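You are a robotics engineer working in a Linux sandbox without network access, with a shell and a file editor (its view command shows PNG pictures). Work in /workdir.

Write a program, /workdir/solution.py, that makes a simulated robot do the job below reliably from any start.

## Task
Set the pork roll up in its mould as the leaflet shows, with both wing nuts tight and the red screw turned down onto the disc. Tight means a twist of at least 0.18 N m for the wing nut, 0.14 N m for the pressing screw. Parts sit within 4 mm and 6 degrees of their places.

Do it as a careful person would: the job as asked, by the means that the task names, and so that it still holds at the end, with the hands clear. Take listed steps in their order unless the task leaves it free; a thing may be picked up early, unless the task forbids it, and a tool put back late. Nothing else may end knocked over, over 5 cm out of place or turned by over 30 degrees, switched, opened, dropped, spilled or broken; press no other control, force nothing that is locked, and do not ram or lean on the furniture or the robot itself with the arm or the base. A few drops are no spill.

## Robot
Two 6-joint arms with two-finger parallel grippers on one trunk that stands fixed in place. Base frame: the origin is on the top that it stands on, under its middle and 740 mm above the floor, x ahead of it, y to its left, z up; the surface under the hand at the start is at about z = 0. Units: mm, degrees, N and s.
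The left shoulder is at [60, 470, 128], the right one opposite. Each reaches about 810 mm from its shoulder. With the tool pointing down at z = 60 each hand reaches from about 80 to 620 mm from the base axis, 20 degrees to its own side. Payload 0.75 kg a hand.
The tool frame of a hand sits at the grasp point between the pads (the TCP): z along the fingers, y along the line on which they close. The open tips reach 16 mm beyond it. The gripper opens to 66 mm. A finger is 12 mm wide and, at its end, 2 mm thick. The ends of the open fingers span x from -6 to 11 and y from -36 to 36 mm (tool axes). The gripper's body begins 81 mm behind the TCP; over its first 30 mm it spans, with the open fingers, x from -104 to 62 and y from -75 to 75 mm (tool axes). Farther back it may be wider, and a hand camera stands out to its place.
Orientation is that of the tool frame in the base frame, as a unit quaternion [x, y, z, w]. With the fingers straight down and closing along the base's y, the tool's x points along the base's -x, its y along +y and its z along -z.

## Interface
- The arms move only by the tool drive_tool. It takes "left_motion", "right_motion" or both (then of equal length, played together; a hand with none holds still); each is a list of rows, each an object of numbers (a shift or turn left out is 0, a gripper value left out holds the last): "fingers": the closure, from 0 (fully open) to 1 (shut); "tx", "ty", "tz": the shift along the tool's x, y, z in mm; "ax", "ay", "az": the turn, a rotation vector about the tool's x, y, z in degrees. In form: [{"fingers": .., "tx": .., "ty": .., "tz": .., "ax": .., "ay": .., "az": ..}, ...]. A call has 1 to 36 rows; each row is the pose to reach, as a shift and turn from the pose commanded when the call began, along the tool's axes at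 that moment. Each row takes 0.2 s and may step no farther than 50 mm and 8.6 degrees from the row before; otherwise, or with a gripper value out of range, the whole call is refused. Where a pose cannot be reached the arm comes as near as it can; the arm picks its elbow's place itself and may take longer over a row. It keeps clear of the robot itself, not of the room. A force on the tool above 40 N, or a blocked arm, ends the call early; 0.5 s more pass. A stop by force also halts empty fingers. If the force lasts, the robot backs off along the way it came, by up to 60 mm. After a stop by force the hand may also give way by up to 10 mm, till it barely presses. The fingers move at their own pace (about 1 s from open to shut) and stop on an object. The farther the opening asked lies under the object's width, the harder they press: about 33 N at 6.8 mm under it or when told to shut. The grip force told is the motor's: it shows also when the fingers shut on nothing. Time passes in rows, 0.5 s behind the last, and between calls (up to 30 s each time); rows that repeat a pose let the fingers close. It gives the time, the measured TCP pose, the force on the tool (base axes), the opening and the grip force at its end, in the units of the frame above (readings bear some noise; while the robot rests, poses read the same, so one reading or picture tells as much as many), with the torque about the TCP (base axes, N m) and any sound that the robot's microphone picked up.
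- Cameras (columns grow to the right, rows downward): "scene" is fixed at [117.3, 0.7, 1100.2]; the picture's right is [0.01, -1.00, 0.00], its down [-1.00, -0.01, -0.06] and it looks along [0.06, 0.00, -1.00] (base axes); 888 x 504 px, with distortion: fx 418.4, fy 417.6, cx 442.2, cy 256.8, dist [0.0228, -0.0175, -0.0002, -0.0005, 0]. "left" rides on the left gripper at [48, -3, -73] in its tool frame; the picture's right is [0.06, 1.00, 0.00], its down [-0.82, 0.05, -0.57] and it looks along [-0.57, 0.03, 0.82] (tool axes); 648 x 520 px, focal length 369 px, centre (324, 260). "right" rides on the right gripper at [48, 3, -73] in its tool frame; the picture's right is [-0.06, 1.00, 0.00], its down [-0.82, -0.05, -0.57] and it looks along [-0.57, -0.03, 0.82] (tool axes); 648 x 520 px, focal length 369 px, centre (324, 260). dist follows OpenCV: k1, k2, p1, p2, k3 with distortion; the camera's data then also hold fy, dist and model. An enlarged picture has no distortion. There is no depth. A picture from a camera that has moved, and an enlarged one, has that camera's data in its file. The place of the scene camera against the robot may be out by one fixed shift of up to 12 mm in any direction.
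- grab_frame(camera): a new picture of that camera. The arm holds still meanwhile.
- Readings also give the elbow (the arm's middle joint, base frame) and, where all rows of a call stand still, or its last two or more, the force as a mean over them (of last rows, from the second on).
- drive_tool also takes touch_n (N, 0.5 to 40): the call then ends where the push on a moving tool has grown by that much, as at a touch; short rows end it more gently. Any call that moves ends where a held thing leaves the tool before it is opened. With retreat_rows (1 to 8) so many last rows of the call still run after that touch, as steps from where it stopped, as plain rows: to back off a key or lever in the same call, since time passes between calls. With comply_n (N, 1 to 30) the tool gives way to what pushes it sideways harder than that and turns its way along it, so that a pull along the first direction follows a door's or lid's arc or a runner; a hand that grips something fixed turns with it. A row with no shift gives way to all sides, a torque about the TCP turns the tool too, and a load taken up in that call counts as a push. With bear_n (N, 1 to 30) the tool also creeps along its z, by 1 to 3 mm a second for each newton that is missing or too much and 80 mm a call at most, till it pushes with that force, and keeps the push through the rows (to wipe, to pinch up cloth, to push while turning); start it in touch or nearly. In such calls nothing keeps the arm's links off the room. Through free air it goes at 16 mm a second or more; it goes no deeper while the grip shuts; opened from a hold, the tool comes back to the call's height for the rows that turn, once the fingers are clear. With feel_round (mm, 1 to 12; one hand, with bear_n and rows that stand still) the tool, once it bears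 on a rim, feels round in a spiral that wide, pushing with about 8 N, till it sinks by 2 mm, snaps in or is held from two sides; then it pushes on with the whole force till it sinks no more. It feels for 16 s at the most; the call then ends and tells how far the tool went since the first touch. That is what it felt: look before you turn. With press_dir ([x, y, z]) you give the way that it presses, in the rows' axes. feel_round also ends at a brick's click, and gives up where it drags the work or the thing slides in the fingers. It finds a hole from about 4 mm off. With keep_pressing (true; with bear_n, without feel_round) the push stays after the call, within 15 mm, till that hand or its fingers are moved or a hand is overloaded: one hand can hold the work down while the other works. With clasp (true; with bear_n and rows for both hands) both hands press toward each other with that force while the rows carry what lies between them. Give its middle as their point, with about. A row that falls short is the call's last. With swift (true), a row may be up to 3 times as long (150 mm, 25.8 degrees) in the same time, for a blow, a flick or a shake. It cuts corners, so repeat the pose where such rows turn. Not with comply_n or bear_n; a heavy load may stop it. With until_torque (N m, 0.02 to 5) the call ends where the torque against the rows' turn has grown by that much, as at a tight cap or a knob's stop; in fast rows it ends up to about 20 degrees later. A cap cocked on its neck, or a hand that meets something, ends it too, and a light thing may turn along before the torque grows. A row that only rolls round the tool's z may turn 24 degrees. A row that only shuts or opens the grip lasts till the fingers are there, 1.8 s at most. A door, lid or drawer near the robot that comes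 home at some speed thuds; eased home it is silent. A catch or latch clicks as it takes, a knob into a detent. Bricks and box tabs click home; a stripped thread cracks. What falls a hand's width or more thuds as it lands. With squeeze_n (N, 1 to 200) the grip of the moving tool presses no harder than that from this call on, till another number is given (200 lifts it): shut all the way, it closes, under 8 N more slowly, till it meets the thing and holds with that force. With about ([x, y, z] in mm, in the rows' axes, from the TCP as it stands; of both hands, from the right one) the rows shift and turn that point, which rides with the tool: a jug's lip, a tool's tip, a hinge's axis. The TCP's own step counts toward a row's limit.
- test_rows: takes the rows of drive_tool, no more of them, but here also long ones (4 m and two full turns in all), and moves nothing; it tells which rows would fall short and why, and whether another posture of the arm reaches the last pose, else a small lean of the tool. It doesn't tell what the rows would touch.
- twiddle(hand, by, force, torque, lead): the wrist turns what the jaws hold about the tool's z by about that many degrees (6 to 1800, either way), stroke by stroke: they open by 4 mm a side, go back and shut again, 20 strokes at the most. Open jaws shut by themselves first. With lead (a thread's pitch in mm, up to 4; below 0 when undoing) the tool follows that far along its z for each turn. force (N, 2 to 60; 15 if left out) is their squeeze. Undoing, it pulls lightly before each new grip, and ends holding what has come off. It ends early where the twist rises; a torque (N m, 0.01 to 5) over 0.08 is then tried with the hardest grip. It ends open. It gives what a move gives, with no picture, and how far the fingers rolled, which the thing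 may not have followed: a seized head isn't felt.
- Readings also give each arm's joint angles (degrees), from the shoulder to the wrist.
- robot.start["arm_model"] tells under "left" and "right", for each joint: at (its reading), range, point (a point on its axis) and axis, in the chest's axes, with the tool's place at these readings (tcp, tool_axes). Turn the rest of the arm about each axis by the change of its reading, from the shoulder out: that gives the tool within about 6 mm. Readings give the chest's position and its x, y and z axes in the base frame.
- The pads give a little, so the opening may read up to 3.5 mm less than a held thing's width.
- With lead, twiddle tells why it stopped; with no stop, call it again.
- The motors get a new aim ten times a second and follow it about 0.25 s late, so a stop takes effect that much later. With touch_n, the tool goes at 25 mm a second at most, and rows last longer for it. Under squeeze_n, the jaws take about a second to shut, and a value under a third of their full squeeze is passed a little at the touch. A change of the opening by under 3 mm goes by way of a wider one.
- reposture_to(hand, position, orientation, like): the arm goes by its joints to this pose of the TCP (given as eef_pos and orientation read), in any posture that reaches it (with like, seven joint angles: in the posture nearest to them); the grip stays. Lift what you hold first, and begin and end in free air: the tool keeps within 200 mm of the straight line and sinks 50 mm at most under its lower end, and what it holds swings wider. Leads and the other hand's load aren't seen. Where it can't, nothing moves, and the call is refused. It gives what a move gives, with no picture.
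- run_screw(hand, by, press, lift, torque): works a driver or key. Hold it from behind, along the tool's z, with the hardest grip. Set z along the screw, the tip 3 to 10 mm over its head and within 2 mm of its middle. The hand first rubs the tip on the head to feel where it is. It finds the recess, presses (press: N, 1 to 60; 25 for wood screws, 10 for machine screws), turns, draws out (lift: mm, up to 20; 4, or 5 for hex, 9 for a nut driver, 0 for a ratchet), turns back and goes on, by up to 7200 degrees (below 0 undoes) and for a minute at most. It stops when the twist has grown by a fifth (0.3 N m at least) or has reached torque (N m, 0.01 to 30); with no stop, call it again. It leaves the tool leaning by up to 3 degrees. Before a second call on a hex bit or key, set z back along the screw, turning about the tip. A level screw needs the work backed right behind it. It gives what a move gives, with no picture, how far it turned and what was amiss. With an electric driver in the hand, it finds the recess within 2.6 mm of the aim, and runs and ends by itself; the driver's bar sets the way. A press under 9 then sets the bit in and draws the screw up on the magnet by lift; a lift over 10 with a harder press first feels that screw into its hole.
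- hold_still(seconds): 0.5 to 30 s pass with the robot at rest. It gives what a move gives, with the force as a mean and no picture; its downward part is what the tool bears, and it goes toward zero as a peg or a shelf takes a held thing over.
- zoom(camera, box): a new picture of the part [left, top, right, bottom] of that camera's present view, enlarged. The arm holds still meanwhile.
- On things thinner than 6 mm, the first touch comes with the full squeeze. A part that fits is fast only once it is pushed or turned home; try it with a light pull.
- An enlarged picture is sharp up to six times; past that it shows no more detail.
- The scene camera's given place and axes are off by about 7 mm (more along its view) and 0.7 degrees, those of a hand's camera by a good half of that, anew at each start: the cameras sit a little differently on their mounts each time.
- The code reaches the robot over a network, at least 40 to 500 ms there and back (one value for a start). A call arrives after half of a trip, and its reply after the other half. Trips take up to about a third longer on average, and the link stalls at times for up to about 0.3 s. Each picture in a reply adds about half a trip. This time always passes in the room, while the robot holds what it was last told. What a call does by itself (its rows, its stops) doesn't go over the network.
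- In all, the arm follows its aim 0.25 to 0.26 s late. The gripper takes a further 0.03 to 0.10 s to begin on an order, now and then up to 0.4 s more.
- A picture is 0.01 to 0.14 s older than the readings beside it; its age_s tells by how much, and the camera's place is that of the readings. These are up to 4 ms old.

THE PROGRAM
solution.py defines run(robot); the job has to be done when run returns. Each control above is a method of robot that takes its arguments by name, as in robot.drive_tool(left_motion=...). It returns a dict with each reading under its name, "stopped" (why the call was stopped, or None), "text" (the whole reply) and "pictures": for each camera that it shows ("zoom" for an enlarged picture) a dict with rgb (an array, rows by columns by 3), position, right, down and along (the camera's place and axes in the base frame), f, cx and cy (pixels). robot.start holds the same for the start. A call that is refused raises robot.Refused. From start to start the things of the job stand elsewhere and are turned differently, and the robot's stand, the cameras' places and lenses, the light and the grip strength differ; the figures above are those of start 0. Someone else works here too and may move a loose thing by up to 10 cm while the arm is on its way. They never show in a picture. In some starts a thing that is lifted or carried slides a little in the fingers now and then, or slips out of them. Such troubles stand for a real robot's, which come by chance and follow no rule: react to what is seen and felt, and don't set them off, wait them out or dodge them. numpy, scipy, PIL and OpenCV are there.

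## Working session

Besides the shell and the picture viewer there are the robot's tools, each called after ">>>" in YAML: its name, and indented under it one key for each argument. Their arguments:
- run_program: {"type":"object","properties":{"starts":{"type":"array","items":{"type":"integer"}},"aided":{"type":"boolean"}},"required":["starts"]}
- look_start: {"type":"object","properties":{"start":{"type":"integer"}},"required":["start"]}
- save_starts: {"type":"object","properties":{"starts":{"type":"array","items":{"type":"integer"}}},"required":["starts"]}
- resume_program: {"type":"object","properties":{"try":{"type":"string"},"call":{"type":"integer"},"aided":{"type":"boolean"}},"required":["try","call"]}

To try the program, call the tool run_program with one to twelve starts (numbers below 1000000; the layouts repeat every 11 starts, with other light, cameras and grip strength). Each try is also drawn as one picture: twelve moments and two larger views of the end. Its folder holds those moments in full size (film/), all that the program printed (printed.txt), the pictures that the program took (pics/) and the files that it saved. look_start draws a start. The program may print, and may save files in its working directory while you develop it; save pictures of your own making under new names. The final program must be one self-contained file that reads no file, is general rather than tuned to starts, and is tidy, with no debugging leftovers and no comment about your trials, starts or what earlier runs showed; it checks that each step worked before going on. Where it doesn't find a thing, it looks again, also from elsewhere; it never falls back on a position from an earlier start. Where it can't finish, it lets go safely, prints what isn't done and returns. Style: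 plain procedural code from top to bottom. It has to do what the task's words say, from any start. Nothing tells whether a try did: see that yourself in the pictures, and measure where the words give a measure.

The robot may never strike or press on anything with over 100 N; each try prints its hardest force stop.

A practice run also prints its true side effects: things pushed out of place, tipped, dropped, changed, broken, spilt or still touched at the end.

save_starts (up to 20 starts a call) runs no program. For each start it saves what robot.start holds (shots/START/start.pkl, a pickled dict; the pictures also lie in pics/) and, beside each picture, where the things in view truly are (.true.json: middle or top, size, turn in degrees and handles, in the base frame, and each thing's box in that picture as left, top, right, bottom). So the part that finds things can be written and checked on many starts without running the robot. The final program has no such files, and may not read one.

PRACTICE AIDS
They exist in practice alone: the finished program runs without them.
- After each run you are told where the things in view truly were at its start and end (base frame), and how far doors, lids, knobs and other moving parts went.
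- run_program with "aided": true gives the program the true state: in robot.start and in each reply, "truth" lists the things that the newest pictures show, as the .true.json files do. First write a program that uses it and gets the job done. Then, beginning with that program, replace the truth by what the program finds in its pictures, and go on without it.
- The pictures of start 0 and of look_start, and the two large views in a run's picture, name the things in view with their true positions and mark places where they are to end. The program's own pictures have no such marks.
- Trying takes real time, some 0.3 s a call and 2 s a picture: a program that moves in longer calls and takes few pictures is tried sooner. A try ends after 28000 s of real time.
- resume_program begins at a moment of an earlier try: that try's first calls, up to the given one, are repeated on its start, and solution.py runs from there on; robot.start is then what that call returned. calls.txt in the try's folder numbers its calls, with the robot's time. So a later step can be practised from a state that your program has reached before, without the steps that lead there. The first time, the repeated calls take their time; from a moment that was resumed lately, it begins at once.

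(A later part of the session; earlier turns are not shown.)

```bash
cd /workdir; cat src/g_take.py
```

```text
# ---------------------------------------------------------------- taking

def measure(job, hand, thing):
    """Measures from a hand's camera where a part is on the table. Gives how far off it was, or None if it is not in view."""
    view, screens, before = look(job, hand), bodies(job, [t for t in job.things if not t.fitted]), thing.pose
    result = fit_on_table(view, thing.kind, before, screens)
    if result.share < (0.65 if thing.fallen else 0.85):
        matches = spot(job, view, thing, before[:2, 3] - 140, before[:2, 3] + 140, thing.fallen)
        result = max([result] + [match for match in matches if match.share > result.share + 0.04], key=share_of)
    note(job, "measure", thing, view, result, screens, form=(FALLEN_SHAPES if has_fallen(result.pose) else SHAPES)[thing.kind])
    if result.share < 0.5:
        return None
    set_place(job, thing, turned_like(thing.kind, result.pose, before))
    return norm(corners_of(thing) - corners_of(thing, before), axis=1).max() if thing.fallen == has_fallen(before) else np.inf


def holds(job, hand):
    return -4.5 < opening(job, hand) - how_to_grip(job.held[hand]).width < 2


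def holder(job, thing):
    return next((hand for hand in HANDS if job.held[hand] is thing), None)


def held_pose(job, hand):
    return tool_pose(job, hand) @ job.held[hand].in_hand


SLIDES = [(x, 0, z, 0, pitch, 0) for x, z, pitch in (
    (0, 4, 0), (0, 8, 0), (4, 0, 0), (-4, 0, 0), (4, 4, 0), (-4, 4, 0), (0, 1, 6), (0, 1, -6), (0, 4, 12), (0, 4, -12))]


def measure_in_hand(job, hand):
    """Measures anew how the held part sits in the fingers, and notes if it has slid too far to be fitted. Gives the view."""
    thing = job.held[hand]
    if not holds(job, hand):
        raise Trouble(f"the {thing.kind} is not in the fingers")
    view, form = look(job, hand), (FALLEN_SHAPES if thing.fallen else SHAPES)[thing.kind]
    pose, pivot = view.tool @ thing.in_hand, inv(thing.in_hand) @ shift(3, 0, TIP - 3)
    doubt = [1.5, 1, 1.5, 0.5, 1.5, {"nut": 10, "screw": 1, "crossbar": 1}.get(thing.kind, 0.01)]
    kept = fit([view], form, pose, [0.01] * 6, [], (2,))
    result = fit([view], form, pose, doubt, [], (7, 5, 3, 2), pivot)
    if result.share < 0.8:
        starts = [pose @ pivot @ from_six(slide) @ inv(pivot) for slide in SLIDES]
        slid = max((fit([view], form, start, doubt, [], (7, 5, 3, 2), pivot) for start in starts), key=share_of)
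        log("slides %.2f -> %.2f" % (result.share, slid.share))
        result = slid if slid.share > result.share + 0.08 else result
    note(job, f"in hand (kept {kept.share:.2f})", thing, view, result, [], pose @ pivot, pivot, form)
    if result.share > max(0.55, kept.share + 0.05):
        thing.in_hand = inv(view.tool) @ result.pose
    thing.askew = result.share < 0.35 or tilt(grip_pose(thing.kind) @ thing.in_hand) > {"nut": 10, "screw": 70}.get(thing.kind, 40)
    return view


def touch_table(job, hand, goal):
    """Lowers the fingertips from a pose just over the table till they bear lightly on it."""
    free = job.reading[hand + "_wrist_force"][2]
    for depth in (1.2, 2.1, 3):
        glide(job, hand, shift(z=-depth) @ goal, 2, touching=True)
        state(job, hand, goal, "pressed")
        if job.reading[hand + "_wrist_force"][2] > max(8, free + 4):
            break


def take(job, hand, thing, grip):
    """Grips a part on the table and lifts it. Tells whether it still was where it was thought to be."""
    how = how_to_grip(thing)
    over = how.top - how.height
    goal = lambda rise: shift(z=rise) @ footing(thing.kind, thing.pose) @ grip
    park(job, OTHER[hand])
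    set_fingers(job, hand, how.gap)
    travel(job, hand, goal(over + 35))
    off = measure(job, hand, thing)
    if off is None and not search(job, thing):
        raise Trouble(f"the {thing.kind} is nowhere to be seen")
    if off is None or off > 15:
        return False
    settle(job, hand, goal(over + 6), 1.5)
    off = measure(job, hand, thing)
    if off is None or off > 5:
        return False
    settle(job, hand, goal(over + 3), 1)
    settle(job, hand, goal(0), 1.2, tries=3)
    if how.height < 1:
        touch_table(job, hand, goal(0))
    set_fingers(job, hand, 0)
    state(job, hand, goal(0), "shut")
    sideways = (inv(tool_pose(job, hand)) @ goal(0))[:3, 3]
    thing.in_hand, job.held[hand] = shift(sideways[0], 0, sideways[2]) @ inv(goal(0)) @ thing.pose, thing
    measure_in_hand(job, hand)
    glide(job, hand, shift(z=50 if thing.kind == "screw" else 25) @ tool_pose(job, hand), 6)
    measure_in_hand(job, hand)
    return True


# ---------------------------------------------------------------- putting

FEELS = ((0, 0), (0, 0), (1.2, 0), (-1.2, 0), (0, 1.2), (0, -1.2))


def lower(job, hand, pose, mouth):
    """Lowers the held part through the mouth above its seat. Tells whether it went in."""
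    in_hand = job.held[hand].in_hand
    settle(job, hand, shift(z=mouth + 3) @ pose @ inv(in_hand), 0.6, in_hand[:3, 3])
    state(job, hand, shift(z=mouth + 3) @ pose @ inv(in_hand), "settled")
    for depth in sorted({max(0, mouth - 8), 0}, reverse=True):
        glide(job, hand, shift(z=depth - 3) @ pose @ inv(in_hand), 2 if depth >= mouth - 8 else 5, touching=True)
        state(job, hand, shift(z=depth) @ pose @ inv(in_hand), "lowered")
        if held_pose(job, hand)[2, 3] > pose[2, 3] + depth + 3.5:
            return False
    return True


def is_fast(job, hand):
    """Tries with a light pull whether the held part has taken its thread."""
    rest = tool_pose(job, hand)
    for pull in (4, 6, 8):
        lead_along(job, hand, straight(job, hand, tool_pose(job, hand), shift(z=pull) @ rest, 4), touching=True)
        risen = tool_pose(job, hand)[2, 3] - rest[2, 3]
        state(job, hand, rest, f"pulled {pull}")
        if risen < pull - 2 and job.reading[hand + "_wrist_force"][2] < -10:
            break
        if risen > 3.5:
            return False
    lead_along(job, hand, straight(job, hand, tool_pose(job, hand), rest, 4), touching=True)
    return True


def start_thread(job, hand, pose):
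    """Turns the held part clockwise as far as the arm can, pressing it onto its thread. Tells whether it is fast then."""
    thing = job.held[hand]
    angle = sweep(job, hand, pose, inv(thing.in_hand))
    poses = [shift(z=-3 - PITCH[thing.kind] * a / 360) @ pose @ spin("z", -a) for a in np.linspace(0, angle, angle // 8 + 2)[1:]]
    lead_along(job, hand, [joints_to_read(job, hand, p @ inv(thing.in_hand)) for p in poses], touching=True)
    state(job, hand, None, f"turned {angle} {held_pose(job, hand)[:3, 3] - pose[:3, 3]}")
    return holds(job, hand) and is_fast(job, hand)


def release(job, hand, seat):
    """Lets go of the held part on its seat and draws the fingers up clear of it."""
    thing, how, pose = job.held[hand], how_to_grip(job.held[hand]), held_pose(job, hand)
    set_fingers(job, hand, how.gap)
    thing.pose = upright(pose, pose[2, 3] if seat.threaded else seat.rest)
    thing.fitted, thing.fallen, job.held[hand] = seat.on_mould, False, None
    settle(job, hand, shift(z=how.top - how.height + 25) @ tool_pose(job, hand), 10, tries=2)


def put(job, hand, seat, wary=False):
    """Sets the held part on its seat, a threaded one started on its thread. If wary, it stops where it does not see the mould."""
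    thing = job.held[hand]
    park(job, OTHER[hand])
    for feel in FEELS:
        awkward, pose = best_put(job, hand, thing, seat, inv(thing.in_hand))
        if awkward == np.inf:
            raise Trouble(f"the {hand} hand cannot reach the place of the {thing.kind}")
        travel(job, hand, shift(z=seat.mouth + 14) @ pose @ inv(thing.in_hand))
        view = measure_in_hand(job, hand)
        if seat.on_mould:
            if thing.askew:
                raise Trouble(f"the {thing.kind} sits askew in the fingers")
            if not follow_mould(job, view, thing, seat) and wary:
                raise Trouble("the mould is not where it was")
            seat = seat_for(job, thing)
        turn = heading((inv(seat.pose) @ held_pose(job, hand))[:, 0])
        pose = seat.pose @ spin("z", 180 * round(turn / 180) if thing.kind == "crossbar" and seat.on_mould else turn)
        if lower(job, hand, shift(*feel) @ pose, seat.mouth) and (not seat.threaded or start_thread(job, hand, pose)):
            return release(job, hand, seat)
        rise = pose[2, 3] + seat.mouth + 12 - held_pose(job, hand)[2, 3]
        glide(job, hand, shift(z=rise) @ tool_pose(job, hand), touching=True)
    raise Trouble(f"the {thing.kind} does not go into its place")


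def set_down(job, hand, pose):
    """Sets a part that is gripped from the side down on the table, and draws the fingers back."""
    thing = job.held[hand]
    goal = pose @ inv(thing.in_hand)
    travel(job, hand, shift(z=25) @ goal)
    settle(job, hand, shift(z=6) @ goal, 3, tries=2)
    glide(job, hand, shift(z=-1.5) @ goal, 2, touching=True)
    state(job, hand, goal, "set down")
    set_fingers(job, hand, SIDE_GRIPS[thing.kind].gap)
    thing.pose, job.held[hand] = pose, None
    glide(job, hand, shift(z=15) @ tool_pose(job, hand) @ shift(z=-45), 6)


def put_back(job, hand):
    thing = job.held[hand]
    if thing.fallen:
        set_down(job, hand, thing.pose)
    else:
        put(job, hand, table_seat(thing, thing.pose))


# ---------------------------------------------------------------- standing a fallen part up

def side_grip(thing, turn, lean):
    """The tool's pose in the footing of a fallen part, with the fingers on both sides of its middle."""
    how, middle = SIDE_GRIPS[thing.kind], carried(thing.pose, LYING[thing.kind].middle)[2]
    depth = (middle - how.height - 5 * abs(np.sin(np.radians(lean)))) / np.cos(np.radians(lean))
    return downward((0, 0, middle), turn, lean) @ shift(-how.pad, 0, depth - TIP)


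def best_way_up(job, hand, thing, grip, places):
    """Where a hand with this grip best sets a fallen part on its foot, as (cost, pose).

    A lying screw goes straight to its thread, and one that is upside down is laid on its side first.
    """
    lie = inv(footing(thing.kind, thing.pose)) @ thing.pose
    if thing.kind == "screw" and not is_upside_down(lie):
        return best_put(job, hand, thing, seat_for(job, thing), inv(lie) @ grip)[0], None
    options = [(np.inf, None)]
    for slant in LYING[thing.kind].slants:
        stood = rested(thing.kind, spin("y", slant - tilt(lie)) @ lie)
        if tilt(stood @ inv(lie) @ grip) > 100:
            poses = [shift(*place) @ spin("z", turn) @ stood for place in places for turn in range(0, 360, 20)]
            options += [(slant % 180 / 3 + strain(job, hand, thing, [shift(z=rise) @ pose @ inv(lie) @ grip for rise in (0, 25)])
                         + norm((pose - thing.pose)[:2, 3]) / 50, pose) for pose in poses]
    return min(options, key=cost)


def plan_standing_up(job, thing):
    """The hand and grip that best take a fallen part, and the pose to set it down in: on its foot, or if no hand
    can take it for that as it lies, lying where one can."""
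    here = footing(thing.kind, thing.pose)
    places = sorted(free_places(job, thing, 60), key=lambda place: norm(place - here[:2, 3]))[:14]
    grips = [(hand, side_grip(thing, turn, lean), abs(lean)) for hand in HANDS for turn in TWO_WAYS for lean in SIDE_GRIPS[thing.kind].leans]
    ways = [(awkward + lean / 5, hand, grip, pose) for hand, grip, lean in grips
            for awkward, pose in [best_way_up(job, hand, thing, grip, places)] if awkward < np.inf]
    options = [(awkward + pick_strain(job, hand, thing, here @ grip), hand, grip, pose) for awkward, hand, grip, pose in ways]
    if ways and cost(min(options, key=cost)) > cost(min(ways, key=cost)) + 35:
        picks = sorted(((pick_strain(job, hand, thing, here @ grip) + lean / 2, hand, grip) for hand, grip, lean in grips), key=cost)
        for there in (shift(*place) @ spin("z", turn) for place in places for turn in range(0, 360, 30)):
            onward = min(awkward + pick_strain(job, hand, thing, there @ grip) for awkward, hand, grip, _ in ways)
            options += [(20 + onward + awkward + pick_strain(job, hand, thing, there @ grip), hand, grip, there @ inv(here) @ thing.pose)
                        for awkward, hand, grip in picks[:4] if onward < np.inf]
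    awkward, *plan = min(options, key=cost, default=[np.inf])
    if awkward == np.inf:
        raise Trouble(f"no hand can take the {thing.kind} as it lies")
    log("stand up", thing.kind, round(awkward), plan[0], "lean", round(180 - tilt(plan[1])), round(plan[1][2, 0], 2), "ways", len(ways), None if plan[2] is None else (plan[2][:3, 3], round(tilt(plan[2])), round(180 - tilt(plan[2] @ inv(thing.pose) @ here @ plan[1]))))
    return plan


def stand_up(job, thing):
    """Takes a fallen part with leaning fingers, turns it up and sets it down. The screw stays in the hand."""
    hand, grip, pose = plan_standing_up(job, thing)
    if take(job, hand, thing, grip) and pose is not None:
        set_down(job, hand, pose)
        if not (look_closely(job, thing, pose) or search(job, thing)):
            raise Trouble(f"the {thing.kind} is nowhere to be seen")


# ---------------------------------------------------------------- bringing

def fetch(job, thing, seat):
    """Takes a standing part. If no one hand reaches both it and its seat, it is set on a free spot between them."""
    awkward, hand, grip, pose = best_grip(job, thing, thing.pose, seat)
    stop = None
    if awkward == np.inf:
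        stop, hand = free_spot(job, thing, seat)
        awkward, hand, grip, pose = best_grip(job, thing, thing.pose, stop, [hand])
    log("plan", thing.kind, hand, round(awkward), "lean", round(180 - tilt(grip)), stop and stop.pose[:2, 3])
    thing.pose = pose
    if take(job, hand, thing, grip) and stop:
        put(job, hand, stop)


def bring(job, thing, wary):
    """Brings a part from the table to its place on the mould. Gives the hand that put it there."""
    for _ in range(14):
        hand, seat = holder(job, thing), seat_for(job, thing)
        if not hand and thing.fallen:
            stand_up(job, thing)
        elif not hand:
            fetch(job, thing, seat)
        elif thing.askew or best_put(job, hand, thing, seat, inv(thing.in_hand))[0] == np.inf:
            put_back(job, hand)
        else:
            put(job, hand, seat, wary)
            return hand
    raise Trouble(f"the {thing.kind} could not be picked up")
```

```bash
cd /workdir; cat src/h_turn.py src/i_run.py
```

```text
# ---------------------------------------------------------------- tightening

def turning(running, width, final, twist):
    """How a part is turned on its thread: the grip that runs it down and its width in that, the grip that
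    tightens it, and the twist to be read then, which has the wrist's friction and a margin in it."""
    return SimpleNamespace(running=running, width=width, final=final, twist=twist)


TURNING = {"nut": turning(shift(z=9) @ spin("z", 90) @ grip_pose("nut"), 38.6, shift(z=3.5) @ grip_pose("nut") @ shift(-2), 0.245),
           "screw": turning(grip_pose("screw"), 14.5, grip_pose("screw"), 0.2)}
STROKE = 200


def roll(job, hand, angle, step, **options):
    """Rolls the tool about its own axis, by at most so many degrees a row. Gives the reason if it stopped early."""
    count = min(36, int(abs(angle) / step) + 1)
    return drive(job, hand, [job.aim[hand] @ spin("z", angle * (k + 1) / count) for k in range(count)], **options)


def measure_on_thread(job, hand, thing):
    """Measures how high a nut or screw stands on its thread and how it is turned, and how the mould has crept with it."""
    view, screens, form = look(job, hand), bodies(job, [thing]), SHAPES[thing.kind]
    results = []
    for turn in sorted(range(-80, 91, 10), key=abs):
        pose = slid_onto_edges(view, form, thing.pose @ spin("z", turn), (0, 0, GRIPS[thing.kind].top), screens, 50)
        results.append(fit([view], form, pose, [1.5, 1.5, 1.5, 0.05, 0.05, 15], screens, (8, 6, 4, 3, 2)))
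        if results[-1].share > 0.8:
            break
    result = max(results, key=share_of)
    note(job, "thread", thing, view, result, screens)
    log("truth", [(t["foot_top_z"][0], t["yaw"], t["tilt"]) for t in DV.truth or [] if t["name"] in NAMES and NAMES[t["name"]] == thing.kind and norm(t["centre"][:2] - thing.pose[:2, 3]) < 20])
    if result.share < 0.55:
        raise Trouble(f"the {thing.kind} is not to be seen on its thread")
    move_mould(job, shift(*(result.pose - thing.pose)[:2, 3]) @ job.base.pose, MOULD_TOP)
    thing.pose = upright(result.pose, result.pose[2, 3])


def grip_on_thread(job, hand, thing, grip):
    """Rolls the open hand back round a nut or screw and grips it. Gives the angle through which the hand can turn it."""
    thing.pose = max((thing.pose @ spin("z", turn) for turn in TWO_WAYS), key=lambda pose: sweep(job, hand, pose, grip))
    back = -SIDE[hand] * (joints_to_read(job, hand, thing.pose @ grip) - joints_for(hand, job.aim[hand]))[5]
    if roll(job, hand, back, 23, until_torque=0.15):
        raise Trouble(f"the {hand} hand met something beside the {thing.kind}")
    measure_on_thread(job, hand, thing)
    settle(job, hand, thing.pose @ grip, 0.9)
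    state(job, hand, thing.pose @ grip, "ready")
    set_fingers(job, hand, 0)
    return min(STROKE, sweep(job, hand, thing.pose, grip))


def let_go_on_thread(job, hand, thing, gripped):
    """Opens the hand and notes how far the part has come since the tool had the pose in which it gripped."""
    angle = (heading((inv(gripped) @ tool_pose(job, hand))[:, 0]) + 20) % 360 - 20
    state(job, hand, None, f"rolled {angle:.0f}")
    thing.pose = shift(z=-PITCH[thing.kind] * angle / 360) @ thing.pose @ spin("z", -angle)
    set_fingers(job, hand, 58 if thing.kind == "nut" else 66)


def twist_at_rest(job, hand, mark):
    """The twist that the hand exerts once it has come to rest, as a mean where it is near its mark."""
    twists = [call(job, "hold_still", seconds=1.5)[hand + "_ft_torque"][2]]
    if twists[0] > mark - 0.06:
        twists = [call(job, "hold_still", seconds=0.5)[hand + "_ft_torque"][2] for _ in range(5)]
    log("twist %.3f" % np.mean(twists), twists, "lag %.2f" % (joints_for(hand, job.aim[hand]) - read_joints(job, hand))[5], read_joints(job, hand)[5], opening(job, hand), job.reading[hand + "_wrist_force"])
    return np.mean(twists)


def tighten(job, hand, thing, angle):
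    """Twists on in small steps, through an angle at most. Tells whether the twist came up to its mark,
    or stayed just under it, as it does when the whole mould begins to turn."""
    mark, twists = TURNING[thing.kind].twist, [0]
    while angle > 0 and opening(job, hand) > GRIPS[thing.kind].width - 5:
        step = np.clip((mark - twists[-1]) / 0.02, 2, 6)
        roll(job, hand, step, 3)
        angle -= step
        twists.append(twist_at_rest(job, hand, mark))
        if twists[-1] > mark or min(twists[-5:]) > mark - 0.035:
            return True
    return False


def reach_thread(job, thing, grip):
    """Brings the open hand that reaches it best down round a nut or screw. Gives that hand."""
    options = {hand: best_pick(job, hand, thing, thing.pose, grip) for hand in HANDS}
    hand = min(HANDS, key=lambda h: cost(options[h]))
    if cost(options[hand]) == np.inf:
        raise Trouble(f"no hand reaches the {thing.kind} from above")
    thing.pose = options[hand][1]
    park(job, OTHER[hand])
    set_fingers(job, hand, 58 if thing.kind == "nut" else 66)
    travel(job, hand, shift(z=30) @ thing.pose @ grip)
    measure_on_thread(job, hand, thing)
    settle(job, hand, shift(z=18) @ thing.pose @ grip, 1)
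    settle(job, hand, thing.pose @ grip, 1.5)
    return hand


def turn_down(job, thing):
    """Turns a nut or screw down its thread, stroke by stroke, and tightens it. Gives the hand that did."""
    how, rest = TURNING[thing.kind], seat_for(job, thing).rest
    hand = reach_thread(job, thing, how.running)
    for _ in range(40):
        angle, gripped = grip_on_thread(job, hand, thing, how.running), tool_pose(job, hand)
        near_end = thing.pose[2, 3] < rest + PITCH[thing.kind] * STROKE / 360 + 1.6
        held = abs(opening(job, hand) - how.width) < 4.5
        seated = held and roll(job, hand, angle, 6 if near_end else 23, until_torque=0.13) and near_end
        let_go_on_thread(job, hand, thing, gripped)
        if seated:
            angle, gripped = grip_on_thread(job, hand, thing, how.final), tool_pose(job, hand)
            thing.tight = tighten(job, hand, thing, min(angle, 100))
            let_go_on_thread(job, hand, thing, gripped)
            settle(job, hand, shift(z=45 * thing.tight + (how.running - how.final)[2, 3]) @ tool_pose(job, hand), 2, tries=2)
            if thing.tight:
                measure_on_thread(job, hand, thing)
                return hand
    raise Trouble(f"the {thing.kind} does not come tight")


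# ---------------------------------------------------------------- the job

def new_thing(job, kind):
    job.things.append(SimpleNamespace(kind=kind, pose=None, in_hand=None, askew=False, fallen=False, post=0, fitted=False, tight=False))
    return job.things[-1]


def new_job(robot):
    job = SimpleNamespace(robot=robot, reading=robot.start, things=[], held={h: None for h in HANDS},
                          error={h: np.zeros(18) for h in HANDS}, sag={h: np.zeros(6) for h in HANDS},
                          sightings={}, mounts_seen={}, scene_error=np.eye(4), shunned=[], dice=np.random.default_rng(0))
    job.aim = {h: read_tool(job, h) for h in HANDS}
    job.mount = {h: inv(job.aim[h]) @ told_pose(robot.start["pictures"][h]) for h in HANDS}
    job.base, job.block = new_thing(job, "base"), new_thing(job, "block")
    job.parts = [new_thing(job, kind) for kind in ("tube", "roll", "disc", "crossbar", "nut", "nut", "screw")]
    return job


def find_base(job):
    for pose in likely_places(job, job.base):
        return upright(pose, 0)
    raise Trouble("the base of the mould is nowhere to be seen")


def get_bearings(job):
    """Finds the base, calibrates both arms on it, makes sure that it stood still meanwhile, and finds the parts."""
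    for thing in job.things:
        thing.pose, thing.fitted = None, False
    job.base.pose = find_base(job)
    for hand in ("right", "left"):
        calibrate(job, hand)
        if hand == "right":
            anchor_to_robot(job, hand)
        log(hand, len(job.sightings[hand]), job.error[hand], job.base.pose[:3, 3])
        park(job, hand)
    before = job.base.pose
    after = turned_like("base", find_base(job), before)
    log("base stood", to_six(inv(before) @ after))
    if norm(corners_of(job.base, after) - corners_of(job.base), axis=1).max() > 3:
        raise Trouble("the base was moved while the arms took their bearings")
    job.base.fitted = True
    survey(job, job.parts)
    nuts = sorted((thing for thing in job.parts if thing.kind == "nut"), key=lambda nut: nut.pose[1, 3])
    nuts[0].post, nuts[1].post = sorted((-POST_X, POST_X), key=lambda x: x * job.base.pose[1, 0])


def assemble(job, thing, wary):
    """Does what is left to do for a part: brings it to its place, tightens it if it has a thread, and checks it."""
    hand = "right" if job.base.pose[1, 3] < 0 else "left"
    if thing.pose is None and not search(job, thing):
        thing.pose, thing.fitted, thing.fallen = seat_for(job, thing).pose, True, False
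    if not thing.fitted:
        hand = bring(job, thing, wary)
    if thing.kind in PITCH and not thing.tight:
        hand = turn_down(job, thing)
    if not inspect(job, hand, [t for t in job.parts if t is thing or t.fitted and t.kind == "crossbar"]):
        raise Trouble(f"the {thing.kind} is not to be seen in its place")


def withdraw(job):
    """Draws both hands up from their work and parks them. A hand that holds a part keeps it."""
    for hand in HANDS:
        thing = job.held[hand]
        if thing and not holds(job, hand):
            thing.pose, job.held[hand] = None, None
        if not job.held[hand]:
            set_fingers(job, hand, min(66, opening(job, hand) + 25))
        if tool_pose(job, hand)[2, 3] < 240:
            tool = tool_pose(job, hand)
            lead_along(job, hand, straight(job, hand, tool, shift(z=40) @ tool, 6))
    for hand in HANDS:
        park(job, hand)


def recover(job, thing):
    """After a step has failed, looks where the mould stands and whether the part has ended up on the table."""
    job.shunned += [tool_pose(job, hand) for hand in HANDS]
    withdraw(job)
    hand = OTHER[holder(job, thing) or ("left" if job.base.pose[1, 3] < 0 else "right")]
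    if not inspect(job, hand, []):
        raise Trouble("the mould is not to be seen")
    if not holder(job, thing):
        survey(job, [t for t in job.parts if not t.fitted and t is not thing])
    if thing.fitted:
        any(look_closely(job, thing, pose) for pose in seen_at(job, scene_views(job), thing, astray=True))


def leave(job):
    """Sets a part that is still held back where it came from, and parks the hands."""
    withdraw(job)
    for hand in HANDS:
        if job.held[hand]:
            put_back(job, hand)
            park(job, hand)


def attempt(step, *arguments):
    """Runs a step. Tells whether it worked, and prints why if it did not."""
    try:
        step(*arguments)
    except Trouble as trouble:
        print(f"Trouble: {trouble}.")
        log("TROUBLE", trouble)
        return False
    return True


def run(robot):
    job = new_job(robot)
    left = list(job.parts)
    ready = any(attempt(get_bearings, job) for _ in range(3))
    failures = 0
    while ready and left and failures < 5:
        if attempt(assemble, job, left[0], failures == 0):
            save(job, f"done{8 - len(left)}")
            left, failures = left[1:], 0
        else:
            failures += 1
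            attempt(recover, job, left[0])
    any(attempt(leave, job) for _ in range(2))
    if left:
        print("Not done:", ", ".join(f"the {t.kind} is not {'tight ' * (t.kind in PITCH)}in its place" for t in left) + ".")
    else:
        print("The pork roll is set up in its mould; both wing nuts and the pressing screw are tight.")
```

```bash
cd /workdir; cat src/b_shapes.py src/b2_parts.py src/c_fit.py src/e_look.py
```

```text
# ---------------------------------------------------------------- shapes

def solid(corners, tint=None, outline=True):
    """A convex body. Its tint weighs red, green and blue so that it stands out from its ground."""
    hull = ConvexHull(corners)
    return SimpleNamespace(corners=hull.points[hull.vertices], tint=tint, outline=outline,
                           low=hull.min_bound, high=hull.max_bound, planes=np.unique(hull.equations.round(5), axis=0))


def turned(profile, x=0, sides=40):
    """The corners of a round body from its (radius, height) pairs."""
    angles = np.arange(sides) * 2 * np.pi / sides
    return [(x + r * np.cos(a), r * np.sin(a), z) for r, z in profile for a in angles]


def box(half_x, half_y, low, high):
    return [(x, y, z) for x in (-half_x, half_x) for y in (-half_y, half_y) for z in (low, high)]


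def rounded_box(half, radius):
    angles = np.radians([0, 30, 60, 90])
    ball = np.array([(np.cos(a) * np.cos(b), np.sin(a) * np.cos(b), np.sin(b)) for a in angles for b in angles])
    corner = np.array(half) - radius + radius * ball
    return np.vstack([corner * signs for signs in box(1, 1, -1, 1)])


def circle(radius, z, x=0, count=36):
    """Points on a sharp edge, each with the edge's direction."""
    a = (np.arange(count) + 0.5) * 2 * np.pi / count
    return np.c_[x + radius * np.cos(a), radius * np.sin(a), 0 * a + z, -np.sin(a), np.cos(a), 0 * a]


def line(start, end, count):
    start, way = np.array(start, float), np.subtract(end, start)
    return np.c_[start + np.outer((np.arange(count) + 0.5) / count, way), np.tile(way / norm(way), (count, 1))]


def rectangle(half_x, half_y, z, spacing=4):
    corners = [(half_x, -half_y, z), (half_x, half_y, z), (-half_x, half_y, z), (-half_x, -half_y, z)]
    return np.vstack([line(corners[i - 1], corners[i], int(2 * (half_x, half_y)[i % 2] / spacing)) for i in range(4)])


def shape(solids, edges=(), tinted=()):
    """A thing's bodies and sharp edges. Tinted edges run anticlockwise round a face that is not blue."""
    rows = [np.c_[e, np.tile(tint, (len(e), 1))] for group, tint in ((edges, (0, 0, 0)), (tinted, NOT_BLUE)) for e in group]
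    return SimpleNamespace(solids=solids, edges=np.vstack([np.zeros((0, 9)), *rows]))


BRASS, GLINTING_BRASS, RED, GREEN, NOT_BLUE = (0.6, 0.2, -1), (0.9, 0.1, -0.8), (1, -1, 0), (0, 0.6, -1), (1.4, 0, -1.4)
POST_X, PLATE_TOP, SHOULDER, STUD_TOP = 56, 14, 147, 166
TUBE_LENGTH, ROLL_LENGTH, DISC_HEIGHT, BAR_HEIGHT, SCREW_FOOT = 110, 100, 26.7, 10, 8
ROUND = ("tube", "roll", "disc")


def wing(side):
    rim = [(7, 2.6), (18.2, 9.1), (19, 10.3), (19.3, 22), (18.2, 23.3), (13.2, 24.1), (12.1, 23.4), (7, 11.6)]
    return [(side * x, y, z) for x, z in rim for y in (-1.8, 1.8)]


SHAPES = {
    "base": shape(
        [solid(box(85, 55, 3, 12.7), outline=False), solid(turned([(36, 12), (36, 20)]), outline=False)]
        + [solid(turned([(7.4, 14), (7.4, 146.6)], x)) for x in (-POST_X, POST_X)]
        + [solid(turned([(3.9, 147), (3.9, 165), (3, 166)], x), outline=False) for x in (-POST_X, POST_X)],
        [circle(32.2, 21.5), circle(36, 21.5)]
        + [circle(r, z, x, 20) for x in (-POST_X, POST_X) for r, z in ((7.4, 146.65), (3, STUD_TOP))],
        [rectangle(85, 55, 12.7)]),
    "tube": shape([solid(turned([(29.5, 0), (29.5, TUBE_LENGTH)]))], [circle(28.25, TUBE_LENGTH, 0, 60), circle(29.5, TUBE_LENGTH, 0, 60)]),
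    "roll": shape([solid(turned([(21, 0), (25, 4), (25, 96), (21, ROLL_LENGTH)]), GREEN)], [circle(21, ROLL_LENGTH)]),
    "disc": shape([solid(turned([(25.7, 0), (25.7, 4.5)]), outline=False), solid(turned([(9, 4.5), (9, 25.7), (8.1, DISC_HEIGHT)]))],
                  [circle(8.1, DISC_HEIGHT, 0, 20)], [circle(25.7, 4.5, 0, 120)]),
    "crossbar": shape([solid(box(72, 14, 0, BAR_HEIGHT), outline=False)],
                      [rectangle(71.95, 13.85, BAR_HEIGHT, 3), circle(6.75, BAR_HEIGHT, 0, 24),
                       circle(5, BAR_HEIGHT, -POST_X, 20), circle(5, BAR_HEIGHT, POST_X, 20)]),
    "nut": shape([solid(turned([(8.5, 0), (9, 0.5), (9, 11.9), (8.5, 12.4)]), BRASS), solid(wing(1), BRASS), solid(wing(-1), BRASS)],
                 [circle(4.4, 12.4, 0, 20)]),
    "screw": shape([solid(turned([(6, 0), (6, 57)]), outline=False), solid(rounded_box((28.85, 7.25, 8.75), 4.5) + (0, 0, 63.3), RED)]),
    "block": shape([solid(turned([(50, 0), (50, 36)], sides=12))]),
}
FALLEN_SHAPES = {
    "tube": shape(SHAPES["tube"].solids, [circle(29.5, z, 0, 40) for z in (0, TUBE_LENGTH)]),
    "roll": shape(SHAPES["roll"].solids),
    "disc": shape([solid(turned([(25.7, 0), (25.7, 4.5)])), SHAPES["disc"].solids[1]], [circle(25.7, z, 0, 60) for z in (0, 4.5)]),
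    "nut": shape([solid(body.corners, GLINTING_BRASS) for body in SHAPES["nut"].solids]),
    "screw": shape([solid(turned([(4.5, 0), (5.6, 1.2), (5.6, 57)])), SHAPES["screw"].solids[1]])}
TUBE_WALL = [solid(carried(spin("z", angle) @ shift(28.4), box(0.6, 7.7, 0, TUBE_LENGTH))) for angle in range(0, 360, 30)]


def finger_edges(opening):
    """The fingers' edges that a hand's own camera sees, in the tool frame."""
    edges = []
    for side in (1, -1):
        far, near, root, back, flank = [(x, side * (opening / 2 + y), z) for x, y, z in (
            (-1.55, 0.08, 16.3), (8.37, 0.08, 16.3), (-22.1, 5.85, -40), (8.37, 1.97, 16.3), (13.65, 13.6, -10))]
        edges += [line(far, root, 40), line(far, near, 8)[1:-1], line(back, flank, 25)[1:]]
    return shape([], edges)


def finger_screens(opening, tool):
    """The bodies of the fingers, each with its place, as they block the view."""
    blade = [(x, y, 16.5) for x in (-1.6, 8.4) for y in (0, 2.1)] + [(x, y, -30) for x in (-18.5, 17.8) for y in (4.8, 23)]
    heel = [(x, y, z) for x, z in ((-19, -30), (18, -30), (30, -43), (32, -70), (-30, -70)) for y in (6, 27)]
    return [(solid(np.multiply(corners, (1, side, 1))), tool @ shift(y=side * opening / 2))
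            for side in (1, -1) for corners in (blade, heel)]


# ---------------------------------------------------------------- fitting shapes to pictures

def pixels(view, points):
    """Where points of the table frame lie in a view."""
    p = carried(inv(view.pose), points)
    return view.centre + view.f * p[:, :2] / np.maximum(p[:, 2:], 1)


def in_picture(view, spots, margin):
    return np.all((spots > margin) & (spots < np.array(view.image.shape[1::-1]) - margin), axis=1)


def blocked(points, eye, body, grow):
    """Which points a convex body, grown by so much, hides from the eye."""
    height = points @ body.planes[:, :3].T + body.planes[:, 3] - grow
    slope = (eye - points) @ body.planes[:, :3].T
    cross = -height / np.where(abs(slope) < 1e-9, 1e-9, slope)
    enter = np.where(slope < 0, cross, 0).max(axis=1, initial=0)
    leave = np.where(slope >= 0, cross, 1).min(axis=1, initial=1)
    return enter < leave


def outline(view, pose, body, spacing):
    """Points on a convex body's silhouette, anticlockwise, as rows of point, direction and tint."""
    spots = pixels(view, carried(pose, body.corners))
    order = cv2.convexHull(spots.astype(np.float32), clockwise=True, returnPoints=False).ravel()
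    order = np.r_[order, order[0]]
    corners, run = body.corners[order], np.r_[0, np.cumsum(norm(np.diff(spots[order], axis=0), axis=1))]
    at = np.arange(1, run[-1], max(spacing, run[-1] / 300))
    i = np.searchsorted(run, at) - 1
    way = corners[i + 1] - corners[i]
    points = corners[i] + way * ((at - run[i]) / (run[i + 1] - run[i]))[:, None]
    return np.c_[points, way / norm(way, axis=1)[:, None], np.tile(body.tint or (0, 0, 0), (len(at), 1))]


def visible_edges(view, form, pose, screens):
    """The shape's edge points that the view can show, as rows of point, direction and tint."""
    eye = (inv(pose) @ view.pose)[:3, 3]
    groups = [(form.edges, None)] + [(outline(view, pose, b, 6), b) for b in form.solids if b.outline]
    rows = []
    for edge, owner in groups:
        points, seen = edge[:, :3], np.ones(len(edge), bool)
        for body in form.solids:
            if body is not owner:
                alike = owner and owner.tint and owner.tint == body.tint
                seen &= ~blocked(points + 2 * (points - eye) if alike else points, eye, body, -0.2)
        rows.append(edge[seen])
    rows = np.vstack(rows)
    rows = rows[in_picture(view, pixels(view, carried(pose, rows[:, :3])), 3)]
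    for body, place in [*screens, *view.screens]:
        rows = rows[~blocked(carried(inv(place) @ pose, rows[:, :3]), (inv(place) @ view.pose)[:3, 3], body, 0.5)]
    return rows


def edge_pixels(view, pose, rows):
    """The pixels of edge points and the edges' outward normals there."""
    spots = pixels(view, carried(pose, rows[:, :3]))
    along = pixels(view, carried(pose, rows[:, :3] + 0.1 * rows[:, 3:6])) - spots
    return spots, along[:, ::-1] * (-1, 1) / (norm(along, axis=1)[:, None] + 1e-9)


def contrast(view, spots, normals, tints, offsets):
    """How sharply the picture changes at these offsets along each normal."""
    grid = spots[:, None] + offsets[:, None] * normals[:, None] - 0.5
    along = normals[:, None, ::-1] * (1, -1)
    colours = sum(cv2.remap(view.image, (grid + k * along).astype(np.float32), None, cv2.INTER_LINEAR,
                            borderMode=cv2.BORDER_REPLICATE) for k in (-1, 0, 1)) / 3
    change = colours[:, :-2] - colours[:, 2:]
    return np.where(tints.any(axis=1)[:, None], 2 * np.einsum("ijk,ik->ij", change, tints), norm(change, axis=2))


def nearest_edges(view, spots, normals, tints, reach):
    """For each pixel, the offset of the likeliest edge along its normal, and whether there is one."""
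    offsets = np.arange(-reach - 1.5, reach + 1.6, 0.5)
    strength, offsets = contrast(view, spots, normals, tints, offsets), offsets[2:-2]
    left, middle, right = strength[:, :-2], strength[:, 1:-1], strength[:, 2:]
    peak = (middle >= left) & (middle > right) & (middle > 5)
    score = np.sqrt(middle * peak) * np.exp(-0.5 * (offsets / reach) ** 2)
    best = np.arange(len(spots)), score.argmax(axis=1)
    fine = 0.25 * (left[best] - right[best]) / np.minimum(left[best] - 2 * middle[best] + right[best], -1e-6)
    return offsets[best[1]] + np.clip(fine, -0.5, 0.5), peak[best]


def best_shift(view, form, pose, screens, reach):
    """The shift in the picture, within reach pixels, that lays the shape's edges on the picture's."""
    rows = visible_edges(view, form, pose, screens)
    if len(rows) < 10:
        return np.zeros(2)
    spots, normals = edge_pixels(view, pose, rows)
    stride = max(1, reach / 20)
    smooth = cv2.GaussianBlur(view.image, (0, 0), stride)
    slope_x, slope_y = (cv2.Sobel(smooth, cv2.CV_32F, *d) * stride / 8 for d in ((1, 0), (0, 1)))
    shifts = np.stack(np.meshgrid(*[np.arange(-reach, reach + 0.1, stride)] * 2), axis=-1).reshape(-1, 2)
    grid = (spots + shifts[:, None] - 0.5).astype(np.float32)
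    change = -(cv2.remap(slope_x, grid, None, cv2.INTER_NEAREST) * normals[:, :1]
               + cv2.remap(slope_y, grid, None, cv2.INTER_NEAREST) * normals[:, 1:])
    strength = np.where(rows[:, 6:].any(axis=1), 2 * (change * rows[:, 6:]).sum(axis=2), norm(change, axis=2))
    return shifts[np.clip(strength, 0, 20).sum(axis=1).argmax()]


def fit(views, form, pose, doubt, screens=(), reaches=(10, 7, 5, 3, 2), pivot=np.eye(4)):
    """Moves a shape till its edges lie on those in the views.

    doubt tells how far the given pose may be out, as shifts and turns about the pivot in the shape's
    frame. The result holds the pose, the share of edge points that were found, and its information.
    """
    six, prior = np.zeros(6), np.diag(1 / np.square(doubt, dtype=float))
    moved = lambda change: pose @ pivot @ from_six(change) @ inv(pivot)
    information, share, count = prior, 0, 0
    for reach in reaches:
        targets, count = [], 0
        for view in views:
            rows = visible_edges(view, form, moved(six), screens)
            if len(rows):
                spots, normals = edge_pixels(view, moved(six), rows)
                offsets, found = nearest_edges(view, spots, normals, rows[:, 6:], reach)
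                targets.append((view, rows[found, :3], (spots + offsets[:, None] * normals)[found], normals[found]))
                count += len(rows)
        if count < 10:
            return SimpleNamespace(pose=pose, share=0, count=count, information=prior)

        def misses(change):
            place = moved(change)
            return np.concatenate([((pixels(v, carried(place, p)) - q) * n).sum(axis=1) for v, p, q, n in targets])

        for scale in (1, 0.5, 0.3, 0.3):
            miss = misses(six)
            slopes = np.array([(misses(six + 0.01 * e) - miss) / 0.01 for e in np.eye(6)]).T
            weights = 1 / (1 + (miss / (scale * reach)) ** 2) ** 2 / max(1, reach / 2) ** 2
            information = slopes.T @ (slopes * weights[:, None]) + prior
            six = six - np.linalg.solve(information, slopes.T @ (weights * miss) + prior @ six)
        share = np.sum(abs(misses(six)) < 1.2) / count
    return SimpleNamespace(pose=moved(six), share=share, count=count, information=information)


# ---------------------------------------------------------------- looking

def told_pose(picture):
    axes = Rotation.from_matrix(np.c_[picture["right"], picture["down"], picture["along"]]).as_matrix()
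    return frame(picture["position"], axes)


def make_view(job, camera, picture):
    """A picture with its camera's true pose. A hand's camera is placed by the same readings as its tool."""
    view = SimpleNamespace(camera=camera, pose=job.scene_error @ told_pose(picture), f=picture["f"], screens=[],
                           centre=np.array([picture["cx"], picture["cy"]]),
                           image=cv2.GaussianBlur(picture["rgb"].astype(np.float32), (0, 0), 0.8))
    if camera in HANDS:
        view.joints, view.told = read_joints(job, camera), read_tool(job, camera) @ job.mount[camera]
        place_view(job, view, opening(job, camera))
    return view


def place_view(job, view, gap):
    error = job.error[view.camera]
    told = correction(view.camera, view.joints, error) @ view.told
    view.tool, view.pose = told @ inv(job.mount[view.camera]), told @ from_six(error[12:])
    view.screens = finger_screens(gap, view.tool)


def look(job, camera, points=None, margin=25, most=3):
    """A new view from a camera, enlarged up to so many times round the points if any are given."""
    if points is None:
        return make_view(job, camera, call(job, "grab_frame", camera=camera)["pictures"][camera])
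    whole = make_view(job, camera, job.robot.start["pictures"][camera])
    size = np.array(whole.image.shape[1::-1])
    spots = np.clip(pixels(whole, points), 0, size)
    half = size / 2 * np.clip(((np.ptp(spots, axis=0) + 2 * margin) / size).max(), 1 / most, 0.99)
    middle = np.clip((spots.min(axis=0) + spots.max(axis=0)) / 2, half, size - half)
    window = [int(round(v)) for v in (*(middle - half), *(middle + half))]
    return make_view(job, camera, call(job, "zoom", camera=camera, box=window)["pictures"]["zoom"])


def corners_of(thing, pose=None):
    return carried(thing.pose if pose is None else pose, np.vstack([b.corners for b in SHAPES[thing.kind].solids]))


def slid_onto_edges(view, form, pose, point, screens, reach):
    """The pose slid on its level till the shape's edges best meet the picture's; a point of it shifts by at most reach pixels."""
    spot, eye = carried(pose, point), view.pose[:3, 3]
    pixel = pixels(view, [spot])[0] + best_shift(view, form, pose, screens, reach)
    ray = view.pose[:3, :3] @ np.r_[(pixel - view.centre) / view.f, 1]
    return shift(*(eye + ray * (spot[2] - eye[2]) / ray[2] - spot)) @ pose


def turned_like(kind, pose, like):
    """The pose of a symmetric thing, turned about its axis to lie as much as it can like another."""
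    angle = heading((inv(pose) @ like)[:3, 0])
    return pose @ spin("z", angle if kind in ROUND else 180 * round(angle / 180))


def share_of(result):
    return result.share


# ---------------------------------------------------------------- calibrating the arms on the mould's base

ERROR_DOUBT = np.array([1.5, 1, 1, 4, 2, 4] + [15, 15, 8] + [0.7] * 3 + [6] * 3 + [0.5] * 3)
SIGHTING_FLOOR = np.diag(np.square([0.25] * 3 + [0.05] * 3))
SIGHTING_POSES = ((130, 0, 250, 0, 0), (120, -55, 245, 0, 0), (250, -40, 230, -12, 10), (320, 0, 235, -20, 0),
                  (240, 35, 230, -10, -10), (120, 55, 245, 0, 0), (95, 105, 235, 0, 0), (70, 0, 235, 18, 0),
                  (95, -105, 235, 0, 0), (170, -20, 215, -25, -12), (190, 20, 280, 5, 12))


def solve_errors(job, hand):
    """Fits the joints' offsets, the stand's place and the camera's mount to all sightings so far."""
    def misses(error):
        mount, parts = from_six(error[12:]), [error / ERROR_DOUBT]
        for s in job.sightings[hand]:
            camera = correction(hand, s.joints, error) @ s.told @ mount
            parts.append(s.weight @ to_six(inv(job.base.pose) @ camera @ s.base))
        parts += [to_six(inv(seen) @ job.mount[hand] @ mount) / 0.4 for seen in job.mounts_seen[hand]]
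        return np.concatenate(parts)

    job.error[hand] = least_squares(misses, job.error[hand], loss="soft_l1", f_scale=2, x_scale=ERROR_DOUBT).x


def sight_base(job, view, reach):
    """Measures where the base lies in a hand's view, and keeps that for the calibration."""
    hand, form = view.camera, SHAPES["base"]
    place_view(job, view, 66)
    by = best_shift(view, form, job.base.pose, [], reach)
    pose = view.pose @ from_six([0, 0, 0, *np.degrees(by[::-1] * (-1, 1) / view.f), 0]) @ inv(view.pose) @ job.base.pose
    result = fit([view], form, pose, [reach / 2] * 3 + [reach / 8] * 3, bodies(job, [job.base]) if reach < 10 else [],
                 [r for r in (14, 10, 8, 6, 4, 3, 2) if r <= reach])
    note(job, "sight", job.base, view, result, [])
    if result.share > 0.6 and result.count > 120:
        weight = np.linalg.cholesky(inv(inv(result.information) + SIGHTING_FLOOR)).T
        job.sightings[hand].append(SimpleNamespace(joints=view.joints, told=view.told, weight=weight, base=inv(view.pose) @ result.pose))


def sight_fingers(job, view):
    """Measures how the camera sits on its gripper, from the open fingers in its view."""
    bare = SimpleNamespace(**{**vars(view), "screens": []})
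    form = finger_edges(66)
    tries = [slid_onto_edges(bare, form, view.tool @ shift(z=depth), (3, 0, TIP), [], 40) for depth in (-8, -4, 0, 4, 8)]
    result = max((fit([bare], form, pose, [8] * 3 + [0.5] * 3) for pose in tries), key=share_of)
    log("fingers %.2f" % result.share)
    if result.share > 0.8:
        job.mounts_seen[view.camera].append(inv(result.pose) @ view.pose)


def sighting_poses(job, hand):
    """The tool poses round the base from which a hand can look at it."""
    for distance, bearing, height, lean, roll in SIGHTING_POSES:
        centre = job.base.pose[:3, 3]
        toward = heading(shoulder(hand) - centre) + bearing
        position = carried(shift(*centre) @ spin("z", toward), (distance, 0, height))
        goal = downward(position, toward + 180, lean) @ spin("x", roll)
        joints = joints_to_read(job, hand, goal)
        if in_reach(joints) and clearance(job, hand, [joints], 66) > 22:
            yield goal


def calibrate(job, hand):
    """Looks at the base from all round, so that the hand's true pose follows from its readings."""
    job.sightings[hand], job.mounts_seen[hand], job.error[hand], views = [], [], np.zeros(18), []
    for goal in sighting_poses(job, hand):
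        travel(job, hand, goal)
        known = len(job.sightings[hand])
        views.append(look(job, hand, corners_of(job.base) if known > 1 and job.mounts_seen[hand] else None))
        if known < 2 or not job.mounts_seen[hand]:
            sight_fingers(job, views[-1])
        sight_base(job, views[-1], (100, 50, 25)[min(known, 2)])
        solve_errors(job, hand)
    for _ in range(2):
        job.sightings[hand] = []
        for view in views:
            sight_base(job, view, 6)
        solve_errors(job, hand)
    if len(job.sightings[hand]) < 4 or not job.mounts_seen[hand]:
        raise Trouble(f"the {hand} camera does not make out the base or its fingers")


def anchor_to_robot(job, hand):
    """Shifts the table's frame, which came from the scene camera, so that a calibrated arm stands at its place in it."""
    back = shift(*-job.error[hand][6:8])
    job.scene_error = back @ job.scene_error
    job.error[hand][6:8] = 0
    for thing in job.things:
        thing.pose = None if thing.pose is None else back @ thing.pose


def park(job, hand):
    goal = downward((370, 470 * SIDE[hand], 255))
    if norm(tool_pose(job, hand)[:3, 3] - goal[:3, 3]) > 50:
        travel(job, hand, goal)
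```

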